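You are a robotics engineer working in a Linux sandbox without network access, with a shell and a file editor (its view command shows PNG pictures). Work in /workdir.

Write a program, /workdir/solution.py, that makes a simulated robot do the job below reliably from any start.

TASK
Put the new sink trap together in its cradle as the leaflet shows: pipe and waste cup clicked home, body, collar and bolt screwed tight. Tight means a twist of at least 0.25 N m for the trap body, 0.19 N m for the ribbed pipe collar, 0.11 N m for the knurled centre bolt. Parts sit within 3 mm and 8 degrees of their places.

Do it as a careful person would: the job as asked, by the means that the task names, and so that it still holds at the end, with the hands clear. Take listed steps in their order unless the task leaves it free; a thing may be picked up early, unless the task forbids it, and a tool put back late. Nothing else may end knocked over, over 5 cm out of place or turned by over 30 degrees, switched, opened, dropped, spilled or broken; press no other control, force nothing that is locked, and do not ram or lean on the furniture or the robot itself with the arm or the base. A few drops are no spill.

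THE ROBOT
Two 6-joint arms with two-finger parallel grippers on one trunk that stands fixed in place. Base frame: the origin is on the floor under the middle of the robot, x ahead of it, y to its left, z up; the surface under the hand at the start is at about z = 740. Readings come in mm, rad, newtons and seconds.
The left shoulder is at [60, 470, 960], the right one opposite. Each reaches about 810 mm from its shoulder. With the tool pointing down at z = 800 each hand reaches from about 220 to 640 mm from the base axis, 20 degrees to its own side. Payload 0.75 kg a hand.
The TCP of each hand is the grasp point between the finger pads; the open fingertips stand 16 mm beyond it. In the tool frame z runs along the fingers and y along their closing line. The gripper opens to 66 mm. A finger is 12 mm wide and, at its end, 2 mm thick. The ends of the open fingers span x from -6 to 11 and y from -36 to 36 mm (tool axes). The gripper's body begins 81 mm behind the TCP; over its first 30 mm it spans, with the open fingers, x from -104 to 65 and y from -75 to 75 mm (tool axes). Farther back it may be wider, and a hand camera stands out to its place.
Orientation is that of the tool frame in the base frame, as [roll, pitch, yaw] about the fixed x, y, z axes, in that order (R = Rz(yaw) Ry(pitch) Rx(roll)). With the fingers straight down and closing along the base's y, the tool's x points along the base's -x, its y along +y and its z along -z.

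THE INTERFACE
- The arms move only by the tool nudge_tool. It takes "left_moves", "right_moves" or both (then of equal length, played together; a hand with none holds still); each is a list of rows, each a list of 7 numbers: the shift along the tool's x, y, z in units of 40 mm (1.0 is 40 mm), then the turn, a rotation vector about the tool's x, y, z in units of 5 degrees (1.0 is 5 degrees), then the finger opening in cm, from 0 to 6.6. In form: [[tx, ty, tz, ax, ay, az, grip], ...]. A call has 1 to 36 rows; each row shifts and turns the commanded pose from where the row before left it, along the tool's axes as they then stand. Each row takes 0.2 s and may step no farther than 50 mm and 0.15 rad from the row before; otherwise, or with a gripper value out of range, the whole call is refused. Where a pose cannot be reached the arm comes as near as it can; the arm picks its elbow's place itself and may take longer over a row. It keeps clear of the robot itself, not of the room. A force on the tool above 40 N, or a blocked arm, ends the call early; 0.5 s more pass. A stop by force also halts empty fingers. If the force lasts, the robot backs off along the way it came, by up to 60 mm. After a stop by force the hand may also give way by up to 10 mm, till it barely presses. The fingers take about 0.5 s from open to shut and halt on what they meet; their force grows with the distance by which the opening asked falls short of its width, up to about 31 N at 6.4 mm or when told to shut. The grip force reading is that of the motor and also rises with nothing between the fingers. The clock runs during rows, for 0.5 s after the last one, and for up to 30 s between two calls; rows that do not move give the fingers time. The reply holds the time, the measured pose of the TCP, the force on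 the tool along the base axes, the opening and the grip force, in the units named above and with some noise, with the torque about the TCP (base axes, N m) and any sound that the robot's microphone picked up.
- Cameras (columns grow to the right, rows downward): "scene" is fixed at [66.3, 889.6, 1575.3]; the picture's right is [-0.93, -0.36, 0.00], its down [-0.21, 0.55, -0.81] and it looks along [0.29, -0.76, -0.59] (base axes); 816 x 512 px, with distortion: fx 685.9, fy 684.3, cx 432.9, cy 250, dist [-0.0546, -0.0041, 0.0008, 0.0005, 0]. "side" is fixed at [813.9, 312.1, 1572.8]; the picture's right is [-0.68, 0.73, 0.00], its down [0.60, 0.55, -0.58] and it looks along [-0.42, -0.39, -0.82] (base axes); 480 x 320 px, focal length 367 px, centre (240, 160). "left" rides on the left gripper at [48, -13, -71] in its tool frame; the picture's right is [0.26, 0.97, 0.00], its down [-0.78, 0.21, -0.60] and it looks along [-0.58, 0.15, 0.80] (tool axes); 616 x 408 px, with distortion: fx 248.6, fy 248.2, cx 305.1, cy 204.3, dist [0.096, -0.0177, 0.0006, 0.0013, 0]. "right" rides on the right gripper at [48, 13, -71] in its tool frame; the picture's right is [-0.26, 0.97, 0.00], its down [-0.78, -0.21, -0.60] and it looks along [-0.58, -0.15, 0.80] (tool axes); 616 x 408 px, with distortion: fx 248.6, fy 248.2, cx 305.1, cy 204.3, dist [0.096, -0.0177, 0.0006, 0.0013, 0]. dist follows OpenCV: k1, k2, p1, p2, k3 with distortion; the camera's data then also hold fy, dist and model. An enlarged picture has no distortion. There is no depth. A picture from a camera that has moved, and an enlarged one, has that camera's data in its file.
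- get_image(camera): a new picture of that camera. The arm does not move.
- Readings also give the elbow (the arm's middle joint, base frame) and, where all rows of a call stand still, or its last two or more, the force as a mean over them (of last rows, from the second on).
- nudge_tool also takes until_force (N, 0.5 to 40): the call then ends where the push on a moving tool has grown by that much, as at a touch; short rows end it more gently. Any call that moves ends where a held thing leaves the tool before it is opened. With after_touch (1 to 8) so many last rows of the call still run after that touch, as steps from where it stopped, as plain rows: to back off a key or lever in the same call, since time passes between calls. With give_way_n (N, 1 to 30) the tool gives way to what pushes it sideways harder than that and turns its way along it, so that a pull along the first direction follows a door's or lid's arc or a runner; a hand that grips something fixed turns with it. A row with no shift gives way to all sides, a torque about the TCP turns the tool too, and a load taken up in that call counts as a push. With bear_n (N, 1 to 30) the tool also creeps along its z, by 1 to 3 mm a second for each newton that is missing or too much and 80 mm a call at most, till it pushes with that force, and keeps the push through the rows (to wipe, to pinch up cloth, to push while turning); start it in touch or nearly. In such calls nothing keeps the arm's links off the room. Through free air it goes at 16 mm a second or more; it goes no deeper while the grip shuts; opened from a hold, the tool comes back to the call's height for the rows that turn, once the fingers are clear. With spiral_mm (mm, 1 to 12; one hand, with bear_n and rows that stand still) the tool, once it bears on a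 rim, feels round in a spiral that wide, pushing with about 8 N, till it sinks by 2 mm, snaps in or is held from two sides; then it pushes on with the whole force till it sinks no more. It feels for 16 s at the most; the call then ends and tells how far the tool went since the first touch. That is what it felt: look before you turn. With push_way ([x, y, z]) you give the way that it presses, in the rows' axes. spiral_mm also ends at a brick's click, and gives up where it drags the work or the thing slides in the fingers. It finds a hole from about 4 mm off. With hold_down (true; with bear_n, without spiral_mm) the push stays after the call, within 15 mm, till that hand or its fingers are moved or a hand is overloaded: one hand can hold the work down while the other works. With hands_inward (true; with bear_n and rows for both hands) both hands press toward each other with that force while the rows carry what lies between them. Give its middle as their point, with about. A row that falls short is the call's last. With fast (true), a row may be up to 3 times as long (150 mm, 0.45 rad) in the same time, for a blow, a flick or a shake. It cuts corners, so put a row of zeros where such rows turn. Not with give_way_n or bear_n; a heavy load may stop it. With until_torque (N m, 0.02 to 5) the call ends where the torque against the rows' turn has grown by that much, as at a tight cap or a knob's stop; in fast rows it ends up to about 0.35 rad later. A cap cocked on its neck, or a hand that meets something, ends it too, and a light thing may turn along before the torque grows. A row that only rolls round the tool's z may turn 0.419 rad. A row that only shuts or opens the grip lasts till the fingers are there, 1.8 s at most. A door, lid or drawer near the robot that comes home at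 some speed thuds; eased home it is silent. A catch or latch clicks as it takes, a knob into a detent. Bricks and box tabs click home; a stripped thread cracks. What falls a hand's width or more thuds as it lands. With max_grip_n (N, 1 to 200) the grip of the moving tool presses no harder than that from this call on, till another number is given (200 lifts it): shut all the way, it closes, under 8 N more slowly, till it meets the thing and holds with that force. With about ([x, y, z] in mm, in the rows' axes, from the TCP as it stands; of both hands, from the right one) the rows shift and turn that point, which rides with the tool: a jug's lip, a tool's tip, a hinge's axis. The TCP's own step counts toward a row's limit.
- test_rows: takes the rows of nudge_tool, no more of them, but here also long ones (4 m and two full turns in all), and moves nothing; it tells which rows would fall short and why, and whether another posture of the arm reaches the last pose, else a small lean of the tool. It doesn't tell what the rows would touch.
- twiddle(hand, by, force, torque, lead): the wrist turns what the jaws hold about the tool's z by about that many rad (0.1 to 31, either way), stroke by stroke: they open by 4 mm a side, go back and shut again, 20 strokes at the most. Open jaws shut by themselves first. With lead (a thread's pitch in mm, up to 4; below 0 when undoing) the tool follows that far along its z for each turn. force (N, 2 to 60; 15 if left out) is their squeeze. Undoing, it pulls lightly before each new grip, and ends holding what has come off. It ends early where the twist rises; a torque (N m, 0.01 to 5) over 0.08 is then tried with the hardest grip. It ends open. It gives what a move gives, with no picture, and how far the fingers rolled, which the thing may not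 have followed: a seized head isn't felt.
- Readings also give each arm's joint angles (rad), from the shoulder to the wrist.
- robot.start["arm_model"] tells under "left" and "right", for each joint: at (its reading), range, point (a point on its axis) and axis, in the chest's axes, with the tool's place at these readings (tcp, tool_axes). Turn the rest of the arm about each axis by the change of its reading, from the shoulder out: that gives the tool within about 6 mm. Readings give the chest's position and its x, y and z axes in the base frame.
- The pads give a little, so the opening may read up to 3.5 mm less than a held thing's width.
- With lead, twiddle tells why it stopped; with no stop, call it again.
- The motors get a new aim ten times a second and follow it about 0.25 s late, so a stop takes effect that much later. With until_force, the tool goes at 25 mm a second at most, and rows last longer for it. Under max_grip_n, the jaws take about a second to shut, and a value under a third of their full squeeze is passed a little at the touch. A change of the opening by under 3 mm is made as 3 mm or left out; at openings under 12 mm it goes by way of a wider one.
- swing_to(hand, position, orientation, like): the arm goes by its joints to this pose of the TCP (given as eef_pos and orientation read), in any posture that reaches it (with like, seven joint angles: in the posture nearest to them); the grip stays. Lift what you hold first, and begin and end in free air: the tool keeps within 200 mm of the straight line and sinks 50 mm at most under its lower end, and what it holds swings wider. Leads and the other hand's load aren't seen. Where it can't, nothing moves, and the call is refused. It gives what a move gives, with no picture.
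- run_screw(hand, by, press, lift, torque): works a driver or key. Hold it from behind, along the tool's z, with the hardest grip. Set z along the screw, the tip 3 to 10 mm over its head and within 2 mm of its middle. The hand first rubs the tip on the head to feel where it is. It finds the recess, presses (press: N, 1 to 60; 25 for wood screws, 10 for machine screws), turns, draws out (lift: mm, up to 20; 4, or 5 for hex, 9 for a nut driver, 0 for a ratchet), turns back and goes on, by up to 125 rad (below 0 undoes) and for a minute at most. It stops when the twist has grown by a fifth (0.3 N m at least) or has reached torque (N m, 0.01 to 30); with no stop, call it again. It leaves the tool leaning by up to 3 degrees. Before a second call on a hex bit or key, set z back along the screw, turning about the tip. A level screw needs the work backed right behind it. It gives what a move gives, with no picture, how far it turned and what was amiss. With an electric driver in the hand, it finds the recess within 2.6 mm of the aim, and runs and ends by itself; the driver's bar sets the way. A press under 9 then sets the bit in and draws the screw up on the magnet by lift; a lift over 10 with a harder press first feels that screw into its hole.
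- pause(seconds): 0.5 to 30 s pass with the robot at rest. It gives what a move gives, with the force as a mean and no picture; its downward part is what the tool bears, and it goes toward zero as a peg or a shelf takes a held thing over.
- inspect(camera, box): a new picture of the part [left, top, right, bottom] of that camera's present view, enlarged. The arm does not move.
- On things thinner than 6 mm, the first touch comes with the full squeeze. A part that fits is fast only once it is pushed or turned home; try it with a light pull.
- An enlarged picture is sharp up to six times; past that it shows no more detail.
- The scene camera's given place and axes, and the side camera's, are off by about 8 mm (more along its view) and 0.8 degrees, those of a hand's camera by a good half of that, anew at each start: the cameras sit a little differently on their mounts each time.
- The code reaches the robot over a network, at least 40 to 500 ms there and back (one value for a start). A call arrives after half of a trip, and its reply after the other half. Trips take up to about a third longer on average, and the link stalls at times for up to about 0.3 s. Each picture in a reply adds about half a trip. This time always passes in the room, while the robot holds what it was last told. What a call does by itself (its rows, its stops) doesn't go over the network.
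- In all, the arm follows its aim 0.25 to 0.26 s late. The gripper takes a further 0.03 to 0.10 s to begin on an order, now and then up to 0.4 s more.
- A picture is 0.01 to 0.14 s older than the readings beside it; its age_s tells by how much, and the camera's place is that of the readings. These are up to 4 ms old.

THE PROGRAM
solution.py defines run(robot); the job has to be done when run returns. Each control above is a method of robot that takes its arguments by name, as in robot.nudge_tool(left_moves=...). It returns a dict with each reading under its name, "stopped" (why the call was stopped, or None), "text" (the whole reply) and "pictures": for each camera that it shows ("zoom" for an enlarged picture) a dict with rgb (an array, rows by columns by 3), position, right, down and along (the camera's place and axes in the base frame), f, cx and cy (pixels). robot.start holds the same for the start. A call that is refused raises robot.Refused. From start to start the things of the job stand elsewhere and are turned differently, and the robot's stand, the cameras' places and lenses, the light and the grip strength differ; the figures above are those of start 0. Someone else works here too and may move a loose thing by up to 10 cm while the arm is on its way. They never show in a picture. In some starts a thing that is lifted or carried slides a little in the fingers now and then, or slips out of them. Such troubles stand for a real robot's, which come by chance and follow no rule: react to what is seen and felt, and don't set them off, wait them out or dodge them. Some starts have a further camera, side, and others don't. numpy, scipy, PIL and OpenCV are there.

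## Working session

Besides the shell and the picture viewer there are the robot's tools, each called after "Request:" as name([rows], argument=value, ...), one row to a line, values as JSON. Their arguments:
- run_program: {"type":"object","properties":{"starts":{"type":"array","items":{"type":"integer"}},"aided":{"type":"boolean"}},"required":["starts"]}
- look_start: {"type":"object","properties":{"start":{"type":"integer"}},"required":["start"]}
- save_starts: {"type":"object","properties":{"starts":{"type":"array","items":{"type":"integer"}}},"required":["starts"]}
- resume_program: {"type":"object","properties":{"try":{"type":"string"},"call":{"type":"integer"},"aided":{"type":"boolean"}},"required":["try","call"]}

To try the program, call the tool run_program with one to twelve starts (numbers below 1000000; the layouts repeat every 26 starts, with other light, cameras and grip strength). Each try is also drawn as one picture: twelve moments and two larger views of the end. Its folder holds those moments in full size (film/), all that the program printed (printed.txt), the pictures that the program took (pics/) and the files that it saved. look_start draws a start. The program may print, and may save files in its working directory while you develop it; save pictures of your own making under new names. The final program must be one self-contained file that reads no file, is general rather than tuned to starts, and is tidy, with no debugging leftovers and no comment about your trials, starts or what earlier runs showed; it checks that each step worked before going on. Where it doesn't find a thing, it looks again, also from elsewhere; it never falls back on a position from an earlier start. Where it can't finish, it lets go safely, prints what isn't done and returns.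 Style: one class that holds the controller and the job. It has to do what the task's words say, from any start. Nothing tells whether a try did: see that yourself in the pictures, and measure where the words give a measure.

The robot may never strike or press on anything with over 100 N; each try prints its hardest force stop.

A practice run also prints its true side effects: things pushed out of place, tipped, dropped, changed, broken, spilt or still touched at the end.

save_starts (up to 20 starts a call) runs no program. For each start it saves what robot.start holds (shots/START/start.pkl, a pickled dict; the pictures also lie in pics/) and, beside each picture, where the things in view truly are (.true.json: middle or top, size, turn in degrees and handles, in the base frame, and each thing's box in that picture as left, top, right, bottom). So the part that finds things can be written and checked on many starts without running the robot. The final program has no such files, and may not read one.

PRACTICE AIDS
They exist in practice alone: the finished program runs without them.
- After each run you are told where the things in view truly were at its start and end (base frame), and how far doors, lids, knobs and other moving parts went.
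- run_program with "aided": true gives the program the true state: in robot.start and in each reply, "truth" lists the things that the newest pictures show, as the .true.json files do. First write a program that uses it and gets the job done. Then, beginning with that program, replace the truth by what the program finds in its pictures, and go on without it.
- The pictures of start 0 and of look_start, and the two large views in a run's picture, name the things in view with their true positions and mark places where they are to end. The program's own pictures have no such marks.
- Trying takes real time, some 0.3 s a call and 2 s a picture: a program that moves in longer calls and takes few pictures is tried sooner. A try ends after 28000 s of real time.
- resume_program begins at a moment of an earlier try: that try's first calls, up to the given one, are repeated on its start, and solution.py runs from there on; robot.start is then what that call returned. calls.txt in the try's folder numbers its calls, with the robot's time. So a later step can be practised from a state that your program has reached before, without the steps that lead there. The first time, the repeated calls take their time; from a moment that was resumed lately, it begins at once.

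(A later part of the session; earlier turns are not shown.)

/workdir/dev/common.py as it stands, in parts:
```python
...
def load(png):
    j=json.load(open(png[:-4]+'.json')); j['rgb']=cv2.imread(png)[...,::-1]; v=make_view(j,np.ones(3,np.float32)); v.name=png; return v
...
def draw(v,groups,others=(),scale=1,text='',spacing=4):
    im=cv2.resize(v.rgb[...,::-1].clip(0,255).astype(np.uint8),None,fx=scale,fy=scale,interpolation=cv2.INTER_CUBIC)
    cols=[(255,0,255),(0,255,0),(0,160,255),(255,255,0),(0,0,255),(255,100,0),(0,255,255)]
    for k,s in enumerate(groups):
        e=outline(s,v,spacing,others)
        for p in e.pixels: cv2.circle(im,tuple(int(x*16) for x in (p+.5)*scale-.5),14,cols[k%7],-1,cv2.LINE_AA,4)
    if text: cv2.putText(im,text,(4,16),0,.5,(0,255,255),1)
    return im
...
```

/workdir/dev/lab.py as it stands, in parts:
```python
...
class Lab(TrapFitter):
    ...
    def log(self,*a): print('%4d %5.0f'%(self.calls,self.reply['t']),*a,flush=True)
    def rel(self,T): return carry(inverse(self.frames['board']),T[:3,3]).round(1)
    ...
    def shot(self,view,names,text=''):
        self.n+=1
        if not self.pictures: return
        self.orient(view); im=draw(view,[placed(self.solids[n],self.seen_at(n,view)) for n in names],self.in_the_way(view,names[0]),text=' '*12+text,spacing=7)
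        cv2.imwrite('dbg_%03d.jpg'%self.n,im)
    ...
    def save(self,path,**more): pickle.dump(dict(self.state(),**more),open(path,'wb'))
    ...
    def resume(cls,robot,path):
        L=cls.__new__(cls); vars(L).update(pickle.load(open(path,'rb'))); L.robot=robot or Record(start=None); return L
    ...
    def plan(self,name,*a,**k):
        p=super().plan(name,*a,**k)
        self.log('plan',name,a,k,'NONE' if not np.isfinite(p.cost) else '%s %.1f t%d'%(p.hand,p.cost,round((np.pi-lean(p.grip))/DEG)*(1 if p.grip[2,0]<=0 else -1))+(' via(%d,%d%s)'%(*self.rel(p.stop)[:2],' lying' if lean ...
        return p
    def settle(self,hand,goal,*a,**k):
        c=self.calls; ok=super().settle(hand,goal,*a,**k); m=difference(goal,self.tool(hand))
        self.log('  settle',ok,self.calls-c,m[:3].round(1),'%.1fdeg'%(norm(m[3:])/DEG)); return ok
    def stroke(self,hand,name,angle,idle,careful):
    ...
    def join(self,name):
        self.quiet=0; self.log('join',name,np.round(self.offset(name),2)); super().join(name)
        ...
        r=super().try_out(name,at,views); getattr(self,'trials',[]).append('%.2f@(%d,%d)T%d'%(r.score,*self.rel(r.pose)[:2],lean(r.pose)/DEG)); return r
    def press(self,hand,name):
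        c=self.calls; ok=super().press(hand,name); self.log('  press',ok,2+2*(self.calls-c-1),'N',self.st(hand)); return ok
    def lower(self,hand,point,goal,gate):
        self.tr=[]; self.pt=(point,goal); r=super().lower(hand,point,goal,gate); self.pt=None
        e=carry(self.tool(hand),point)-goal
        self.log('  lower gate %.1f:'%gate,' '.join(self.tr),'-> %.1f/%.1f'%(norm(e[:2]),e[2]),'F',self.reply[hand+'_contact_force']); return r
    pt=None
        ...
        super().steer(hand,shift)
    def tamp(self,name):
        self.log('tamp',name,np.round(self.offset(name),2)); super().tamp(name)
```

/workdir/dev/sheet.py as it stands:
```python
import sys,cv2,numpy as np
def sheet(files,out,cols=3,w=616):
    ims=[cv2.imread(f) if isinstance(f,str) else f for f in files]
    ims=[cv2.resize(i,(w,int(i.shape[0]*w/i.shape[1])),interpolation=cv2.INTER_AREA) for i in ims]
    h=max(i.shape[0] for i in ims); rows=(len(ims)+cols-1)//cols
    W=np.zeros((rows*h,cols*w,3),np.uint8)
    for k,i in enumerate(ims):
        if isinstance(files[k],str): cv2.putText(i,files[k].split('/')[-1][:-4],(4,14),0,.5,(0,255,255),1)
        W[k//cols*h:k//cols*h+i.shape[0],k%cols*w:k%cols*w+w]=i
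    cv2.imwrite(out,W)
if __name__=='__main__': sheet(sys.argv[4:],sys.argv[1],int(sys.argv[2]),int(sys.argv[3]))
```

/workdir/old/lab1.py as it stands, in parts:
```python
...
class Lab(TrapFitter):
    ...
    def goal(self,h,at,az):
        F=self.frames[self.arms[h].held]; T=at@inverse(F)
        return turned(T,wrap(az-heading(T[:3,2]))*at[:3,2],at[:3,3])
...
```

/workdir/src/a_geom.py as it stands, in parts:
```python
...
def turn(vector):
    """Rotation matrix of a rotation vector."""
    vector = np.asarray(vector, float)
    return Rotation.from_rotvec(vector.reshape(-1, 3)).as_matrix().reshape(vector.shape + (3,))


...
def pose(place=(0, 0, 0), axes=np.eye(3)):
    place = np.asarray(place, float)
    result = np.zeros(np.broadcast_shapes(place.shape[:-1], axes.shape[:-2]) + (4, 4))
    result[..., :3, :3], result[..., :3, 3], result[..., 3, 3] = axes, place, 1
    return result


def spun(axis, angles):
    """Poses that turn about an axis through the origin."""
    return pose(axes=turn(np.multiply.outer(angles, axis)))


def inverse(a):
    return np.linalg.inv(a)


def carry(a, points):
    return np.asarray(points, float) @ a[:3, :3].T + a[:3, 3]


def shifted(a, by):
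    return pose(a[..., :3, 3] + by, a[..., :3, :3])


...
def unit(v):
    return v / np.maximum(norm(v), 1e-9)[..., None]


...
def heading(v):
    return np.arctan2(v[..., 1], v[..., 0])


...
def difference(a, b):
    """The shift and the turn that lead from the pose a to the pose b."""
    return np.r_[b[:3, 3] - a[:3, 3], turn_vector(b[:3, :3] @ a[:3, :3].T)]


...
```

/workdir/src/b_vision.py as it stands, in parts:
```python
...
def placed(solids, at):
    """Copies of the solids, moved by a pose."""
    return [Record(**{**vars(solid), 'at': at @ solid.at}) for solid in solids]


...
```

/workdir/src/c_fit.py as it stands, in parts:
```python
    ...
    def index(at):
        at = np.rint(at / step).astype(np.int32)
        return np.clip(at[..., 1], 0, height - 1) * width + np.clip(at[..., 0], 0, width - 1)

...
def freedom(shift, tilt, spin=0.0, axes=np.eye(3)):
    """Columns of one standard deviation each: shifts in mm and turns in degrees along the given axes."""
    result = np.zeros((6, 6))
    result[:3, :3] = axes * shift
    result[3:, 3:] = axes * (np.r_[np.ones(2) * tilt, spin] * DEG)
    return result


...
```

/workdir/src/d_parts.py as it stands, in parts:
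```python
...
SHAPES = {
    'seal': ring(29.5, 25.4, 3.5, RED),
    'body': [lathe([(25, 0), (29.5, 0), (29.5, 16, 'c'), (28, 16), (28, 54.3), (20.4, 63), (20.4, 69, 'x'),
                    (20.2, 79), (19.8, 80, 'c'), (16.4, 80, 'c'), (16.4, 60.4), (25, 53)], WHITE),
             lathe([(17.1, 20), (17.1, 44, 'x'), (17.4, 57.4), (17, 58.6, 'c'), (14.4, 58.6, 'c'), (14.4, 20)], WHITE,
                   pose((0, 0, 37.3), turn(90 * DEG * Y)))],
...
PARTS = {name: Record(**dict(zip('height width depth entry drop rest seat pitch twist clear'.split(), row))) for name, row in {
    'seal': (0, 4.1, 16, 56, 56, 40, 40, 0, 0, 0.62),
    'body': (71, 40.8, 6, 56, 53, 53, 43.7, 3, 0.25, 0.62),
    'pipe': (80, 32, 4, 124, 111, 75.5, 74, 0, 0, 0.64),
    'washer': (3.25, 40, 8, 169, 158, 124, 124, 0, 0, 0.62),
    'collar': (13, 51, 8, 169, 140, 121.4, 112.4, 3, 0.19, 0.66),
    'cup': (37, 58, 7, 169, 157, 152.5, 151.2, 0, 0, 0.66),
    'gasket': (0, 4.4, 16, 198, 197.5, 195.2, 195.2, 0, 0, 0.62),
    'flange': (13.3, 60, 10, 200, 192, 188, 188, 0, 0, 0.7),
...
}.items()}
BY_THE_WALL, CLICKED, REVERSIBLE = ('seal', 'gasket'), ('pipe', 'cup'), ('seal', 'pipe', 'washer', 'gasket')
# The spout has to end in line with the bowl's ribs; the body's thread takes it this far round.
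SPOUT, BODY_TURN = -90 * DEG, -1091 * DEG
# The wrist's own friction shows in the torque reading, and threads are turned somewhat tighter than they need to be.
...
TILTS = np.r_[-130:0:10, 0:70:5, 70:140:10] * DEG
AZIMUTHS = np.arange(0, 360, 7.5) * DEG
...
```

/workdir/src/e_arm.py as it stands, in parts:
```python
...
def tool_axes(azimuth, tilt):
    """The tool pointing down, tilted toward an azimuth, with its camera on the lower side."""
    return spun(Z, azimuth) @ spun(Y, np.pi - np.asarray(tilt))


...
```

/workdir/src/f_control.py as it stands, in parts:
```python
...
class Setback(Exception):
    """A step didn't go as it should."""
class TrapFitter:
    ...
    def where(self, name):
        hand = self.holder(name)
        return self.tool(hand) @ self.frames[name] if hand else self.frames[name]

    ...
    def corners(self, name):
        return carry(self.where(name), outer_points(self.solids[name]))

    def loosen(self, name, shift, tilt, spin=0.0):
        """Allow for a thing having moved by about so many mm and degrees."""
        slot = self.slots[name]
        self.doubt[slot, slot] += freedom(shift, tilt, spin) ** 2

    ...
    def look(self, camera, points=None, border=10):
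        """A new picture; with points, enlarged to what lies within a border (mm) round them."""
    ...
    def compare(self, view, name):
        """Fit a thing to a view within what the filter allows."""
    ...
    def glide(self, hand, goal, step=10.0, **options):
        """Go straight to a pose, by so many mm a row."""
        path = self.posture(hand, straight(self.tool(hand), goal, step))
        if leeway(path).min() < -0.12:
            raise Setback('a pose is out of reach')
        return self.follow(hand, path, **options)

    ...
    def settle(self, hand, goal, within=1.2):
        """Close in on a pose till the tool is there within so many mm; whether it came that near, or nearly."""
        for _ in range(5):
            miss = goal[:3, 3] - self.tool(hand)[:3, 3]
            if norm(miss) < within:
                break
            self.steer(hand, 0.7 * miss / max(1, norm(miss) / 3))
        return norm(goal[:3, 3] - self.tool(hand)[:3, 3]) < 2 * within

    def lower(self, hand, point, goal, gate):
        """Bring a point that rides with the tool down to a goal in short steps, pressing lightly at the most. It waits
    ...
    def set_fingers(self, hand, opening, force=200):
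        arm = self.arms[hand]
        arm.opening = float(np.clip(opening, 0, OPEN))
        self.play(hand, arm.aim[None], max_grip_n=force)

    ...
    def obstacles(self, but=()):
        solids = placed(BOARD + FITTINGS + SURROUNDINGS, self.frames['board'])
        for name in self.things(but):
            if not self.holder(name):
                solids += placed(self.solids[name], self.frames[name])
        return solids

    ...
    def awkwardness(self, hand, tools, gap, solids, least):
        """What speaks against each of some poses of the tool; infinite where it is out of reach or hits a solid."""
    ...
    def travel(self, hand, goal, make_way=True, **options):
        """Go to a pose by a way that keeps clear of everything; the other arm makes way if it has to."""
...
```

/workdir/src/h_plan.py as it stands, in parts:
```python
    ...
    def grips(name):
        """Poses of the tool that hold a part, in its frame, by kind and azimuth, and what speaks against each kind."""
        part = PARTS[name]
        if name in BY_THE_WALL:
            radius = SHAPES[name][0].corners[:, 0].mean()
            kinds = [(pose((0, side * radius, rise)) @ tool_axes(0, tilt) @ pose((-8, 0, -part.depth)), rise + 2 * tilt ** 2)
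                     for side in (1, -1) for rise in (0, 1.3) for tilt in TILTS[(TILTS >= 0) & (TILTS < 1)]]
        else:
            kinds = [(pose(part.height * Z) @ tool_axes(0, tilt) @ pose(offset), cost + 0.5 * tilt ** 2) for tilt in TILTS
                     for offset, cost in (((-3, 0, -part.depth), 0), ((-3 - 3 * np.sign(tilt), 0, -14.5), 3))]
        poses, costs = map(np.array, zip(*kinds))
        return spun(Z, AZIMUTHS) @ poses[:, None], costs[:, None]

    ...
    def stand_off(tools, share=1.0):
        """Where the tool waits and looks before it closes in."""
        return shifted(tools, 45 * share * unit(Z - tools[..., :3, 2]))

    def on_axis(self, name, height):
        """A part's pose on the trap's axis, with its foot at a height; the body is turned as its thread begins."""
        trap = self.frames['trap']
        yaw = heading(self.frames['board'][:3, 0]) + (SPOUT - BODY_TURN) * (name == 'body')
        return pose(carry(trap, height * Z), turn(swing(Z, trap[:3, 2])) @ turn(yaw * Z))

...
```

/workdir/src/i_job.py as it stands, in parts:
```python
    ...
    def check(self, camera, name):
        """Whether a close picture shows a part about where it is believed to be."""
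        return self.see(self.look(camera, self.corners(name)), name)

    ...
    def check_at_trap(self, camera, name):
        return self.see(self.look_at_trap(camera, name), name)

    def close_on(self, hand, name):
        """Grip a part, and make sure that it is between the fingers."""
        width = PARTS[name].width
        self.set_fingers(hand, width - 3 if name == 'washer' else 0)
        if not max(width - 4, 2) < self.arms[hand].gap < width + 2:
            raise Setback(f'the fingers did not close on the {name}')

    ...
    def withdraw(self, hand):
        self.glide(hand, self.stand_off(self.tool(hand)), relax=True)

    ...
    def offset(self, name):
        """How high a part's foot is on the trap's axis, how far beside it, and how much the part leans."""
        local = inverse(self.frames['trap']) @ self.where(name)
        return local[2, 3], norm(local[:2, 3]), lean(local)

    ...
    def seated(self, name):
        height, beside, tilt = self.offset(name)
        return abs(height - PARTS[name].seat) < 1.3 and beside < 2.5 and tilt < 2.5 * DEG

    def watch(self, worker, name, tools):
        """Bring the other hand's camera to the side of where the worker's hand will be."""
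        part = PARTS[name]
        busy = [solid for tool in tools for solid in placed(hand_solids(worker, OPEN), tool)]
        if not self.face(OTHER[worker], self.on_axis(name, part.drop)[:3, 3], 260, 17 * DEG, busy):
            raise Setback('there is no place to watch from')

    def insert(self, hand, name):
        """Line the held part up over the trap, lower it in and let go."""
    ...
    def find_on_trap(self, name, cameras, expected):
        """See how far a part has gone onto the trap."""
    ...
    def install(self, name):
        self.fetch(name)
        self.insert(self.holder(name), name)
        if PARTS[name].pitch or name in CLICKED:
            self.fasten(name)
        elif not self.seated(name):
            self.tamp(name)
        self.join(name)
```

```bash
cd /workdir; cp -r src old/src_050; python - <<'E'
import re
def sub(f,a,b):
    t=open(f).read(); assert t.count(a)==1,(f,a,t.count(a)); open(f,'w').write(t.replace(a,b))
sub('src/d_parts.py',"'washer': (3.25, 40, 8, 169, 158, 124, 124, 0, 0, 0.62)","'washer': (3, 3.5, 16, 169, 167, 124, 124, 0, 0, 0.62)")
sub('src/d_parts.py',"'gasket': (0, 4.4, 16,","'gasket': (1, 4.4, 16,")
sub('src/d_parts.py',"BY_THE_WALL, CLICKED, REVERSIBLE = ('seal', 'gasket'),","BY_THE_WALL, CLICKED, REVERSIBLE = ('seal', 'washer', 'gasket'),")
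sub('src/d_parts.py',"-1091 * DEG","-1088 * DEG")
sub('src/d_parts.py',"# The spout has","# The opening of the fingers with which a part that hangs on the way to its seat is pushed down.\nTAMPING = {'seal': 50.5, 'washer': 33.5, 'gasket': 66, 'flange': 48, 'stopper': 30}\n# The spout has")
sub('src/h_plan.py',"""kinds = [(pose((0, side * radius, rise)) @ tool_axes(0, tilt) @ pose((-8, 0, -part.depth)), rise + 2 * tilt ** 2)
                     for side in (1, -1) for rise in (0, 1.3) for tilt in TILTS[(TILTS >= 0) & (TILTS < 1)]]""",
"""kinds = [(pose((0, side * radius, part.height + rise)) @ tool_axes(0, tilt) @ pose((-8, 0, -part.depth)),
                      2 * rise + 2 * tilt ** 2)
                     for side in (1, -1) for rise in (0, 1.3) for tilt in TILTS[(TILTS >= 0) & (TILTS < 1)]]""")
sub('src/i_job.py',"""        self.set_fingers(hand, width - 3 if name == 'washer' else 0)
        if not max(width - 4, 2) < self.arms[hand].gap < width + 2:""","""        self.set_fingers(hand, 0)
        if not max(width - 4, 1) < self.arms[hand].gap < width + 2:""")
sub('src/f_control.py',"        for _ in range(5):\n            miss = goal","        for _ in range(9):\n            miss = goal")
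t=open('src/i_job.py').read()
a=t.index("    def tamp("); b=t.index("    def press(")
t=t[:a]+'''    def tamp(self, name, wider):
        """Push a part that hangs askew down to its seat with both fingertips, opened wider than usual by so much.
        The gasket can only catch on the cup's flat rim, and is pinched into line with the cup instead."""
        part, top, up = PARTS[name], SHAPES[name][0].corners[:, 1].max(), self.where(name)[:3, 2]
        pinch, gap = name == 'gasket', min(TAMPING[name] + wider, OPEN)
        tips = np.array([3, 0, 10] if pinch else [8, 0, 16])
        poses = spun(Z, AZIMUTHS) @ tool_axes(0, np.arange(10, 56, 5)[:, None] * DEG) @ pose(-tips)

        def ends():
            return self.on_axis(None, self.offset(name)[0] + top + 15), self.on_axis(None, part.seat + (0 if pinch else top + 1))

        high, low = ends()
        costs = np.array([sum(self.awkwardness(hand, at @ poses, min(gap + 6, OPEN), self.obstacles([name]), -2)
                              for at in (high, low)) for hand in HANDS])
        costs += 12 * ((low @ poses)[..., :3, 1] @ unit(np.cross(Z, up))) ** 2
        if not np.isfinite(costs.min()):
            raise Setback(f'there is no room to work on the {name}')
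        side, *index = np.unravel_index(costs.argmin(), costs.shape)
        hand, tool = HANDS[side], poses[tuple(index)]
        self.watch(hand, name, [low @ tool, self.stand_off(high @ tool)])
        self.arms[hand].opening = gap
        self.travel(hand, shifted(high @ tool, 15 * Z), rest=2)
        self.check_at_trap(hand, name)
        high, low = ends()
        self.glide(hand, high @ tool, 5, rest=2)
        self.lower(hand, tips, low[:3, 3], high[2, 3] - low[2, 3] - 8)
        if pinch:
            self.set_fingers(hand, 0, 8)
            self.set_fingers(hand, OPEN)
        self.glide(hand, high @ tool, 5)
        self.withdraw(hand)
        self.find_on_trap(name, (OTHER[hand], hand), part.seat)

'''+t[b:]
t=t.replace("""        elif not self.seated(name):
            self.tamp(name)
""","""        else:
            for wider in (0, 1.5, -1):
                if not self.seated(name):
                    self.tamp(name, wider)
""")
open('src/i_job.py','w').write(t)
sub('dev/lab.py',"""    def tamp(self,name):
        self.log('tamp',name,np.round(self.offset(name),2)); super().tamp(name)""","""    def tamp(self,name,wider):
        self.log('tamp',name,np.round(self.offset(name),2)); super().tamp(name,wider)""")
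sub('dev/lab.py',"""        c=self.calls; ok=super().settle(hand,goal,*a,**k); m=difference(goal,self.tool(hand))
        self.log('  settle',ok,self.calls-c,m[:3].round(1),""","""        self.tr=[]; self.pt=(np.zeros(3),goal[:3,3]); ok=super().settle(hand,goal,*a,**k); m=difference(goal,self.tool(hand)); self.pt=None
        self.log('  settle',ok,' '.join(self.tr),m[:3].round(1),""")
sub('dev/lab.py',"'F',self.reply[hand+'_contact_force']); return r","'F',self.reply[hand+'_contact_force'],'gap',self.arms[hand].gap); return r")
E
cat > dev/res.py <<'E'
"""Resume helper: picks the saved state whose joint readings match robot.start."""
from lab import *
def pick(robot,pattern):
    best=None
    for f in glob.glob('/workdir/runs/'+pattern):
        d=pickle.load(open(f,'rb')); r=d['reply']
        e=sum(np.abs(np.array(r[h+'_eef_pos'])-robot.start[h+'_eef_pos']).sum() for h in HANDS)+abs(r['t']-robot.start['t'])*.01
        if best is None or e<best[0]: best=e,f
    print('resume',best); return best[1]
def go(robot,pattern,job):
    out=sys.stdout; f=pick(robot,pattern); sys.stdout=open('log.txt','w')
    L=Lab.resume(robot,f)
    try: job(L)
    except Setback as e: L.log('SETBACK',e); print('SETBACK',e,file=out)
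    finally: sys.stdout=out
    print(L.done)
def rest(L):
    for name in PARTS:
        if name not in L.done:
            L.save('before_%s.pkl'%name); L.log('=====',name)
            L.install(name)
E
cat > solution.py <<'E'
import sys; sys.path.insert(0,'/workdir/dev')
from res import *
def run(robot): go(robot,'050_*/before_washer.pkl',rest)
E
```

```text
(no output)
```

Request:
resume_program(try="050_start10", call=247)

```text
start 10: the program ran to its end; ended at 379 s after 9 calls; force stops 0; side effects: trap washer is still touched; picture: runs/051_start10/film.png
truly, at the start (base frame, mm): red bowl seal middle [400.0, 235.0, 761.0], turned -90.0 degrees; blue pipe washer middle [535.0, 255.0, 762.0], turned -90.0 degrees; black waste gasket middle [395.0, -80.0, 761.0], turned -90.0 degrees; waste flange middle [445.0, -233.0, 757.0], turned 144.0 degrees; domed stopper middle [604.0, 139.0, 761.0], turned -177.0 degrees; trap body middle [334.0, 380.0, 790.0], turned 3.0 degrees; tail pipe middle [620.0, 258.0, 797.0], turned 10.0 degrees; ribbed pipe collar middle [407.0, 139.0, 761.0], turned -26.0 degrees; waste cup middle [324.0, 52.0, 773.0], turned 164.0 degrees; knurled centre bolt middle [587.0, 7.0, 770.0], turned -99.0 degrees; trap bowl middle [525.0, 95.0, 778.0], turned -90.0 degrees; teal trap board middle [480.0, 95.0, 755.0], turned -90.0 degrees
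truly, at the end (base frame, mm): red bowl seal middle [524.0, 95.0, 792.0], turned -27.0 degrees; blue pipe washer middle [534.0, 255.0, 790.0], turned -93.0 degrees; black waste gasket middle [395.0, -80.0, 761.0], turned -90.0 degrees; waste flange middle [445.0, -233.0, 757.0], turned 144.0 degrees; domed stopper middle [604.0, 139.0, 761.0], turned -177.0 degrees; trap body middle [525.0, 80.0, 834.0], turned -86.0 degrees; tail pipe middle [524.0, 95.0, 872.0], turned -15.0 degrees; ribbed pipe collar middle [407.0, 139.0, 761.0], turned -26.0 degrees; waste cup middle [324.0, 52.0, 773.0], turned 164.0 degrees; knurled centre bolt middle [587.0, 7.0, 770.0], turned -99.0 degrees; trap bowl middle [524.0, 95.0, 778.0], turned -90.0 degrees; teal trap board middle [480.0, 95.0, 755.0], turned -90.0 degrees; leaflet middle [819.0, 118.0, 873.0], turned -91.0 degrees
resume (np.float64(1.3059999999998901), '/workdir/runs/050_start10/before_washer.pkl')
SETBACK the washer did not come up
['seal', 'body', 'pipe']
```

```bash
cd /workdir; cat runs/051_start10/log.txt | cut -c1-200; python dev/sheet.py /tmp/s.jpg 3 520 runs/051_start10/dbg*.jpg
```

```text
 247   366 ===== washer
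 247   366 plan washer (False,) {} left 2.4 t15
 249   371   see washer left 0.75 n170 st0.8 at [ 11.1 159.4   9.2] tilt [-0.4 -0.2]  #103
 251   373   see washer left 0.73 n142 st0.9 at [ 11.1 159.4   9.3] tilt [-0.5 -0.2]  #104
 253   376   settle True 0.9/0.9 [0.4 0.4 0.3] 0.4deg
 254   377   shut left washer gap 1.8 gf 33 F [-0.1, -1.2, 4.6] Tz -0.01 tcp [  9.7 140.7  30.1]
 256   378   MISS washer left 0.25 n103 st9.3 at [ 10.1 159.5  36.8] tilt [-0.   0.1]  #105
 256   378 SETBACK the washer did not come up
```

View /tmp/s.jpg

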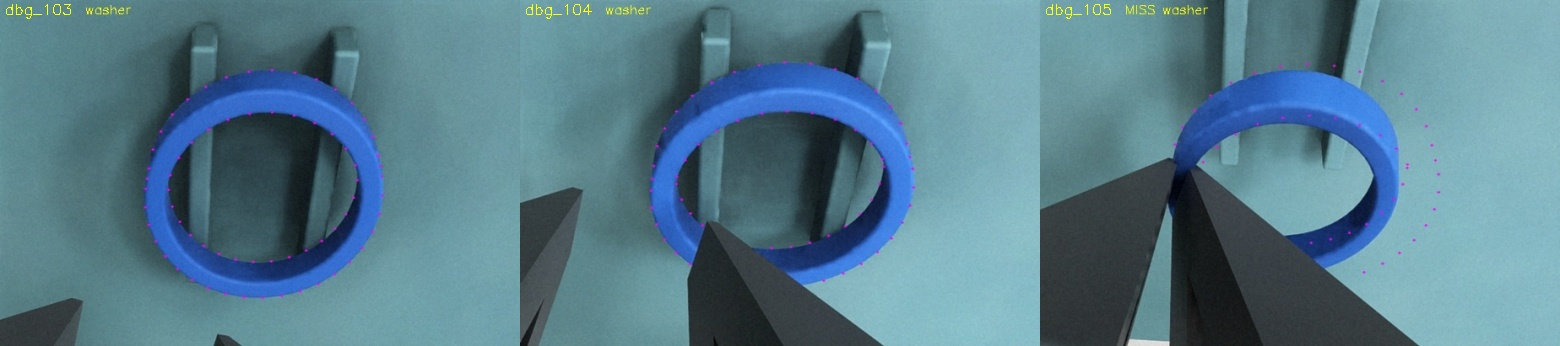

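```bash
cd /workdir; cat > /tmp/t1.py <<'E'
import sys; sys.path.insert(0,'/workdir/dev')
from lab import *
L=Lab.resume(None,'/workdir/runs/051_start10/before_washer.pkl')
fs=sorted(glob.glob('/workdir/runs/051_start10/pics/*.png')); print(fs[-3:])
ims=[]
for f in fs[-2:]:
    v=load(f)
    best=None
    for dz in (0,15,28):
        at=shifted(L.frames['washer'],dz*Z)
        r=fit(SHAPES['washer'],at,[v],freedom(6,15))
        if best is None or r.score>best.score: best=r
    r=best
    print(r.score,L.rel(r.pose),r.pose[:3,2], v.pose[:3,3])
    ims.append(draw(v,[placed(SHAPES['washer'],r.pose)]))
cv2.imwrite('/tmp/s.jpg',np.hstack(ims))
E
python /tmp/t1.py
```

```text
['/workdir/runs/051_start10/pics/285_zoom.png', '/workdir/runs/051_start10/pics/287_zoom.png', '/workdir/runs/051_start10/pics/292_zoom.png']
0.6344094041872361 [ 16.6 150.   12.1] [-0.05  0.01  1.  ] [459.5 232.3 849.8]
0.3505122626504124 [ 25.6 149.4  28. ] [-0.12  0.04  0.99] [462.9 233.8 863. ]
```

View /tmp/s.jpg

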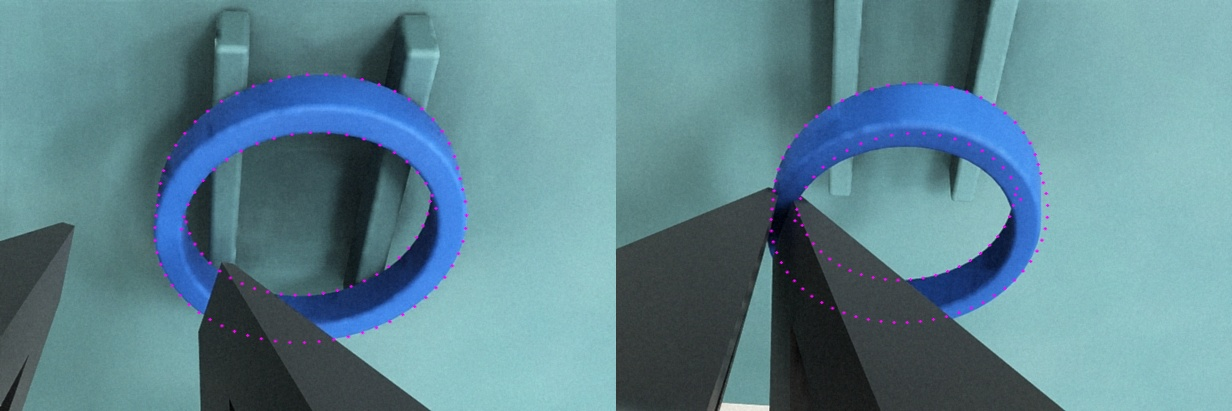

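```bash
cd /workdir; cat > solution.py <<'E'
import sys; sys.path.insert(0,'/workdir/dev')
from res import *
def run(robot):
    for f in (200,12,6,3,2,1):
        r=robot.nudge_tool(left_moves=[[0]*7]*4,max_grip_n=f)
        print(f,r['left_finger_gap'],r['left_grip_force'],r['stopped'])
        p=robot.inspect(camera='left',box=[230,150,470,310])['pictures']['zoom']
        cv2.imwrite('dbg_%03d.jpg'%f,p['rgb'][...,::-1])
E
```

```text
(no output)
```

Request:
resume_program(try="051_start10", call=256)

```text
start 10: the program ran to its end; ended at 389 s after 12 calls; force stops 0; side effects: trap washer is still touched; picture: runs/052_start10/film.png
truly, at the start (base frame, mm): red bowl seal middle [400.0, 235.0, 761.0], turned -90.0 degrees; blue pipe washer middle [535.0, 255.0, 762.0], turned -90.0 degrees; black waste gasket middle [395.0, -80.0, 761.0], turned -90.0 degrees; waste flange middle [445.0, -233.0, 757.0], turned 144.0 degrees; domed stopper middle [604.0, 139.0, 761.0], turned -177.0 degrees; trap body middle [334.0, 380.0, 790.0], turned 3.0 degrees; tail pipe middle [620.0, 258.0, 797.0], turned 10.0 degrees; ribbed pipe collar middle [407.0, 139.0, 761.0], turned -26.0 degrees; waste cup middle [324.0, 52.0, 773.0], turned 164.0 degrees; knurled centre bolt middle [587.0, 7.0, 770.0], turned -99.0 degrees; trap bowl middle [525.0, 95.0, 778.0], turned -90.0 degrees; teal trap board middle [480.0, 95.0, 755.0], turned -90.0 degrees
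truly, at the end (base frame, mm): red bowl seal middle [524.0, 95.0, 792.0], turned -27.0 degrees; blue pipe washer middle [537.0, 254.0, 795.0], turned -93.0 degrees; black waste gasket middle [395.0, -80.0, 761.0], turned -90.0 degrees; waste flange middle [445.0, -233.0, 757.0], turned 144.0 degrees; domed stopper middle [604.0, 139.0, 761.0], turned -177.0 degrees; trap body middle [525.0, 80.0, 834.0], turned -86.0 degrees; tail pipe middle [524.0, 95.0, 872.0], turned -15.0 degrees; ribbed pipe collar middle [407.0, 139.0, 761.0], turned -26.0 degrees; waste cup middle [324.0, 52.0, 773.0], turned 164.0 degrees; knurled centre bolt middle [587.0, 7.0, 770.0], turned -99.0 degrees; trap bowl middle [524.0, 95.0, 778.0], turned -90.0 degrees; teal trap board middle [480.0, 95.0, 755.0], turned -90.0 degrees; leaflet middle [819.0, 118.0, 873.0], turned -91.0 degrees
200 1.5 32.7 None
12 2.1 15.0 None
6 2.4 8.1 None
3 2.7 4.2 None
2 2.7 4.1 None
1 2.7 3.9 None
```

```bash
cd /workdir; python dev/sheet.py /tmp/s.jpg 3 520 runs/052_start10/dbg*.jpg
```

```text
(no output)
```

View /tmp/s.jpg

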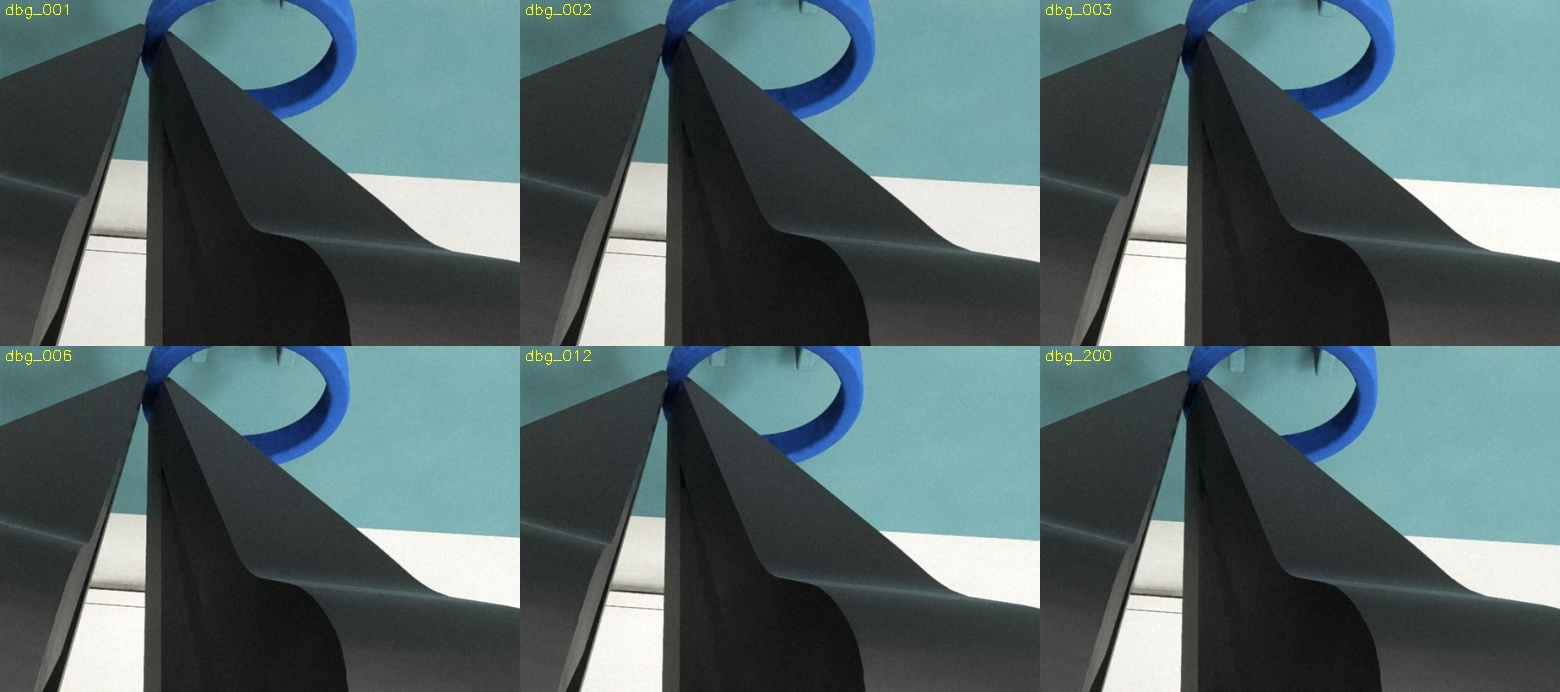

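```bash
cd /workdir; cat > solution.py <<'E'
import sys; sys.path.insert(0,'/workdir/dev')
from res import *
def job(L):
    name='washer'; hand='left'; p=L.plan(name); arm=L.arms[hand]
    az=heading((L.frames[name]@p.grip)[:3,2])-heading(L.frames[name][:3,0]); side=np.sign((spun(Z,-az)@p.grip)[1,3])
    for tilt,x,rise in ((15,3,3),(30,5,3),(45,6.5,3),(45,8,3),(0,3,3)):
        grip=spun(Z,az)@pose((0,side*18.25,rise))@tool_axes(0,tilt*DEG)@pose((-8,0,-16))
        grip=shifted(grip,turn(az*Z)@X*-(8-x)*np.cos(tilt*DEG)*-1*np.sign((turn(-az*Z)@grip[:3,0])[0]))
        arm.opening=17.5
        L.travel(hand,L.stand_off(L.frames[name]@grip,.5),rest=2); L.loosen(name,(2,2,.2),.3); L.check(hand,name)
        L.glide(hand,L.frames[name]@grip,5,rest=2); L.settle(hand,L.frames[name]@grip,.8)
        L.log('tip',carry(inverse(L.frames[name])@L.tool(hand),[(8,0,16),(-2,0,16)])@turn(az*Z))
        for f in (2,200):
            L.set_fingers(hand,0,f); v=L.look(hand,L.corners(name)); L.loosen(name,1,2); r=L.compare(v,name)
            L.log(tilt,x,rise,f,L.st(hand),'%.2f'%r.score,r.change[:3],r.change[3:]/DEG); L.shot(v,[name],'%s'%((tilt,x,rise,f),))
        L.set_fingers(hand,17.5); L.glide(hand,L.stand_off(L.tool(hand),.5))
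def run(robot): go(robot,'050_*/before_washer.pkl',job)
E
```

```text
(no output)
```

Request:
resume_program(try="050_start10", call=247)

```text
start 10: the program ran to its end; ended at 444 s after 61 calls; force stops 0; side effects: none; picture: runs/053_start10/film.png
truly, at the start (base frame, mm): red bowl seal middle [400.0, 235.0, 761.0], turned -90.0 degrees; blue pipe washer middle [535.0, 255.0, 762.0], turned -90.0 degrees; black waste gasket middle [395.0, -80.0, 761.0], turned -90.0 degrees; waste flange middle [445.0, -233.0, 757.0], turned 144.0 degrees; domed stopper middle [604.0, 139.0, 761.0], turned -177.0 degrees; trap body middle [334.0, 380.0, 790.0], turned 3.0 degrees; tail pipe middle [620.0, 258.0, 797.0], turned 10.0 degrees; ribbed pipe collar middle [407.0, 139.0, 761.0], turned -26.0 degrees; waste cup middle [324.0, 52.0, 773.0], turned 164.0 degrees; knurled centre bolt middle [587.0, 7.0, 770.0], turned -99.0 degrees; trap bowl middle [525.0, 95.0, 778.0], turned -90.0 degrees; teal trap board middle [480.0, 95.0, 755.0], turned -90.0 degrees
truly, at the end (base frame, mm): red bowl seal middle [524.0, 95.0, 792.0], turned -27.0 degrees; blue pipe washer middle [526.0, 255.0, 762.0], turned -60.0 degrees; black waste gasket middle [395.0, -80.0, 761.0], turned -90.0 degrees; waste flange middle [445.0, -233.0, 757.0], turned 144.0 degrees; domed stopper middle [604.0, 139.0, 761.0], turned -177.0 degrees; trap body middle [525.0, 80.0, 834.0], turned -86.0 degrees; tail pipe middle [524.0, 95.0, 872.0], turned -15.0 degrees; ribbed pipe collar middle [407.0, 139.0, 761.0], turned -26.0 degrees; waste cup middle [324.0, 52.0, 773.0], turned 164.0 degrees; knurled centre bolt middle [587.0, 7.0, 770.0], turned -99.0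 degrees; trap bowl middle [524.0, 95.0, 778.0], turned -90.0 degrees; teal trap board middle [480.0, 95.0, 755.0], turned -90.0 degrees; leaflet middle [819.0, 118.0, 873.0], turned -91.0 degrees
resume (np.float64(1.606000000000001), '/workdir/runs/050_start10/before_washer.pkl')
['seal', 'body', 'pipe']
```

```bash
cd /workdir; cut -c1-200 runs/053_start10/log.txt; python dev/sheet.py /tmp/s.jpg 3 480 runs/053_start10/dbg*.jpg
```

```text
 247   366 plan washer () {} left 2.4 t15
 249   371   see washer left 0.73 n152 st1.3 at [ 11.  159.4   9.2] tilt [-0.2 -0.1]  #103
 252   375   settle True 3.3/-0.8 2.5/-1.1 [-0.4 -0.6  0.1] 0.5deg
 252   375 tip [[ -5.12 -18.88   3.09]
 [  4.55 -18.96   5.64]]
 254   378 15 3 3 2 gap 2.7 gf 4 F [-0.3, -0.5, 2.3] Tz 0.00 tcp [  6.1 140.2  31.1] 0.53 [-0.27 -1.18 -3.63] [ 1.44 -2.7  -0.01]
 256   379 15 3 3 200 gap 1.5 gf 34 F [-1.9, -0.6, 3.0] Tz -0.01 tcp [  6.9 140.4  31.3] 0.25 [-2.6  -0.42 -1.58] [ 3.22 -2.57  0.  ]
 260   384   see washer left 0.70 n168 st2.3 at [  7.4 159.5   9.3] tilt [-0.3 -0.2]  #106
 261   386   settle True  [-0.   0.1 -0.2] 0.3deg
 261   386 tip [[ -2.68 -18.1    2.84]
 [  6.   -18.14   7.82]]
 263   389 30 5 3 2 gap 3.0 gf 4 F [-0.3, 0.5, 0.8] Tz 0.07 tcp [  0.7 140.9  30.9] 0.47 [ 1.1  -3.51  0.96] [ 2.02 -0.57  0.01]
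 265   390 30 5 3 200 gap 1.8 gf 33 F [-1.3, 1.4, 1.7] Tz -0.04 tcp [  0.4 140.9  30.7] 0.33 [ 1.22 -5.8  -0.54] [ 1.65 -0.89  0.01]
 269   398   see washer left 0.81 n162 st1.2 at [  6.1 157.3   9.5] tilt [-0.3 -0.2]  #109
 270   400   settle True  [-0.1  0.1  0.3] 0.1deg
 270   400 tip [[ -1.14 -18.21   3.35]
 [  5.93 -18.22  10.42]]
 272   402 45 6.5 3 2 gap 3.0 gf 4 F [-0.8, -0.1, 1.3] Tz 0.00 tcp [ -3.6 141.6  30.3] 0.55 [-0.79 -1.85  0.19] [-1.3   0.01  0.01]
 274   404 45 6.5 3 200 gap 1.8 gf 33 F [-1.7, 0.5, 2.0] Tz 0.00 tcp [ -3.4 141.7  30.4] 0.39 [ 0.57 -4.66  0.09] [-2.   -0.46  0.01]
 278   408   see washer left 0.82 n162 st0.1 at [  6.3 157.2   9.9] tilt [-0.3 -0.2]  #112
 286   417   settle True 0.5/1.2 1.3/1.1 0.9/0.5 1.9/-0.9 0.9/-0.7 0.9/0.3 1.2/0.5 [ 0.4  0.4 -0.1] 0.5deg
 286   417 tip [[  0.31 -17.91   2.95]
 [  7.35 -17.95  10.04]]
 288   419 45 8 3 2 gap 3.3 gf 4 F [3.1, -2.9, 3.2] Tz 0.05 tcp [ -4.7 142.8  29. ] 0.52 [-1.1   0.65  0.54] [3.59 0.03 0.02]
 290   420 45 8 3 200 gap 2.1 gf 33 F [1.8, -0.9, -0.7] Tz 0.03 tcp [ -4.1 141.7  29.7] 0.42 [-0.08 -3.4   0.87] [ 3.67 -0.87  0.03]
 294   429   see washer left 0.78 n142 st1.2 at [  3.9 158.5   9.3] tilt [-0.2  0. ]  #115
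 302   438   settle True 0.9/1.6 1.7/-0.9 2.1/-0.4 1.6/-2.5 1.3/-0.2 2.1/0.5 0.6/1.6 [0.1 0.  0.2] 0.2deg
 302   438 tip [[ -4.86 -18.22   3.21]
 [  5.14 -18.19   3.22]]
 304   440 0 3 3 2 gap 3.9 gf 4 F [-1.7, 1.0, 2.0] Tz 0.01 tcp [  0.8 140.4  27.3] 0.33 [-0.8  -1.11 -1.9 ] [-1.97 -0.57 -0.02]
 306   442 0 3 3 200 gap 2.7 gf 33 F [1.2, -0.4, 9.3] Tz 0.00 tcp [  1.  140.3  27.1] 0.22 [-1.09 -0.73 -1.62] [ 1.25 -1.26 -0.  ]
```

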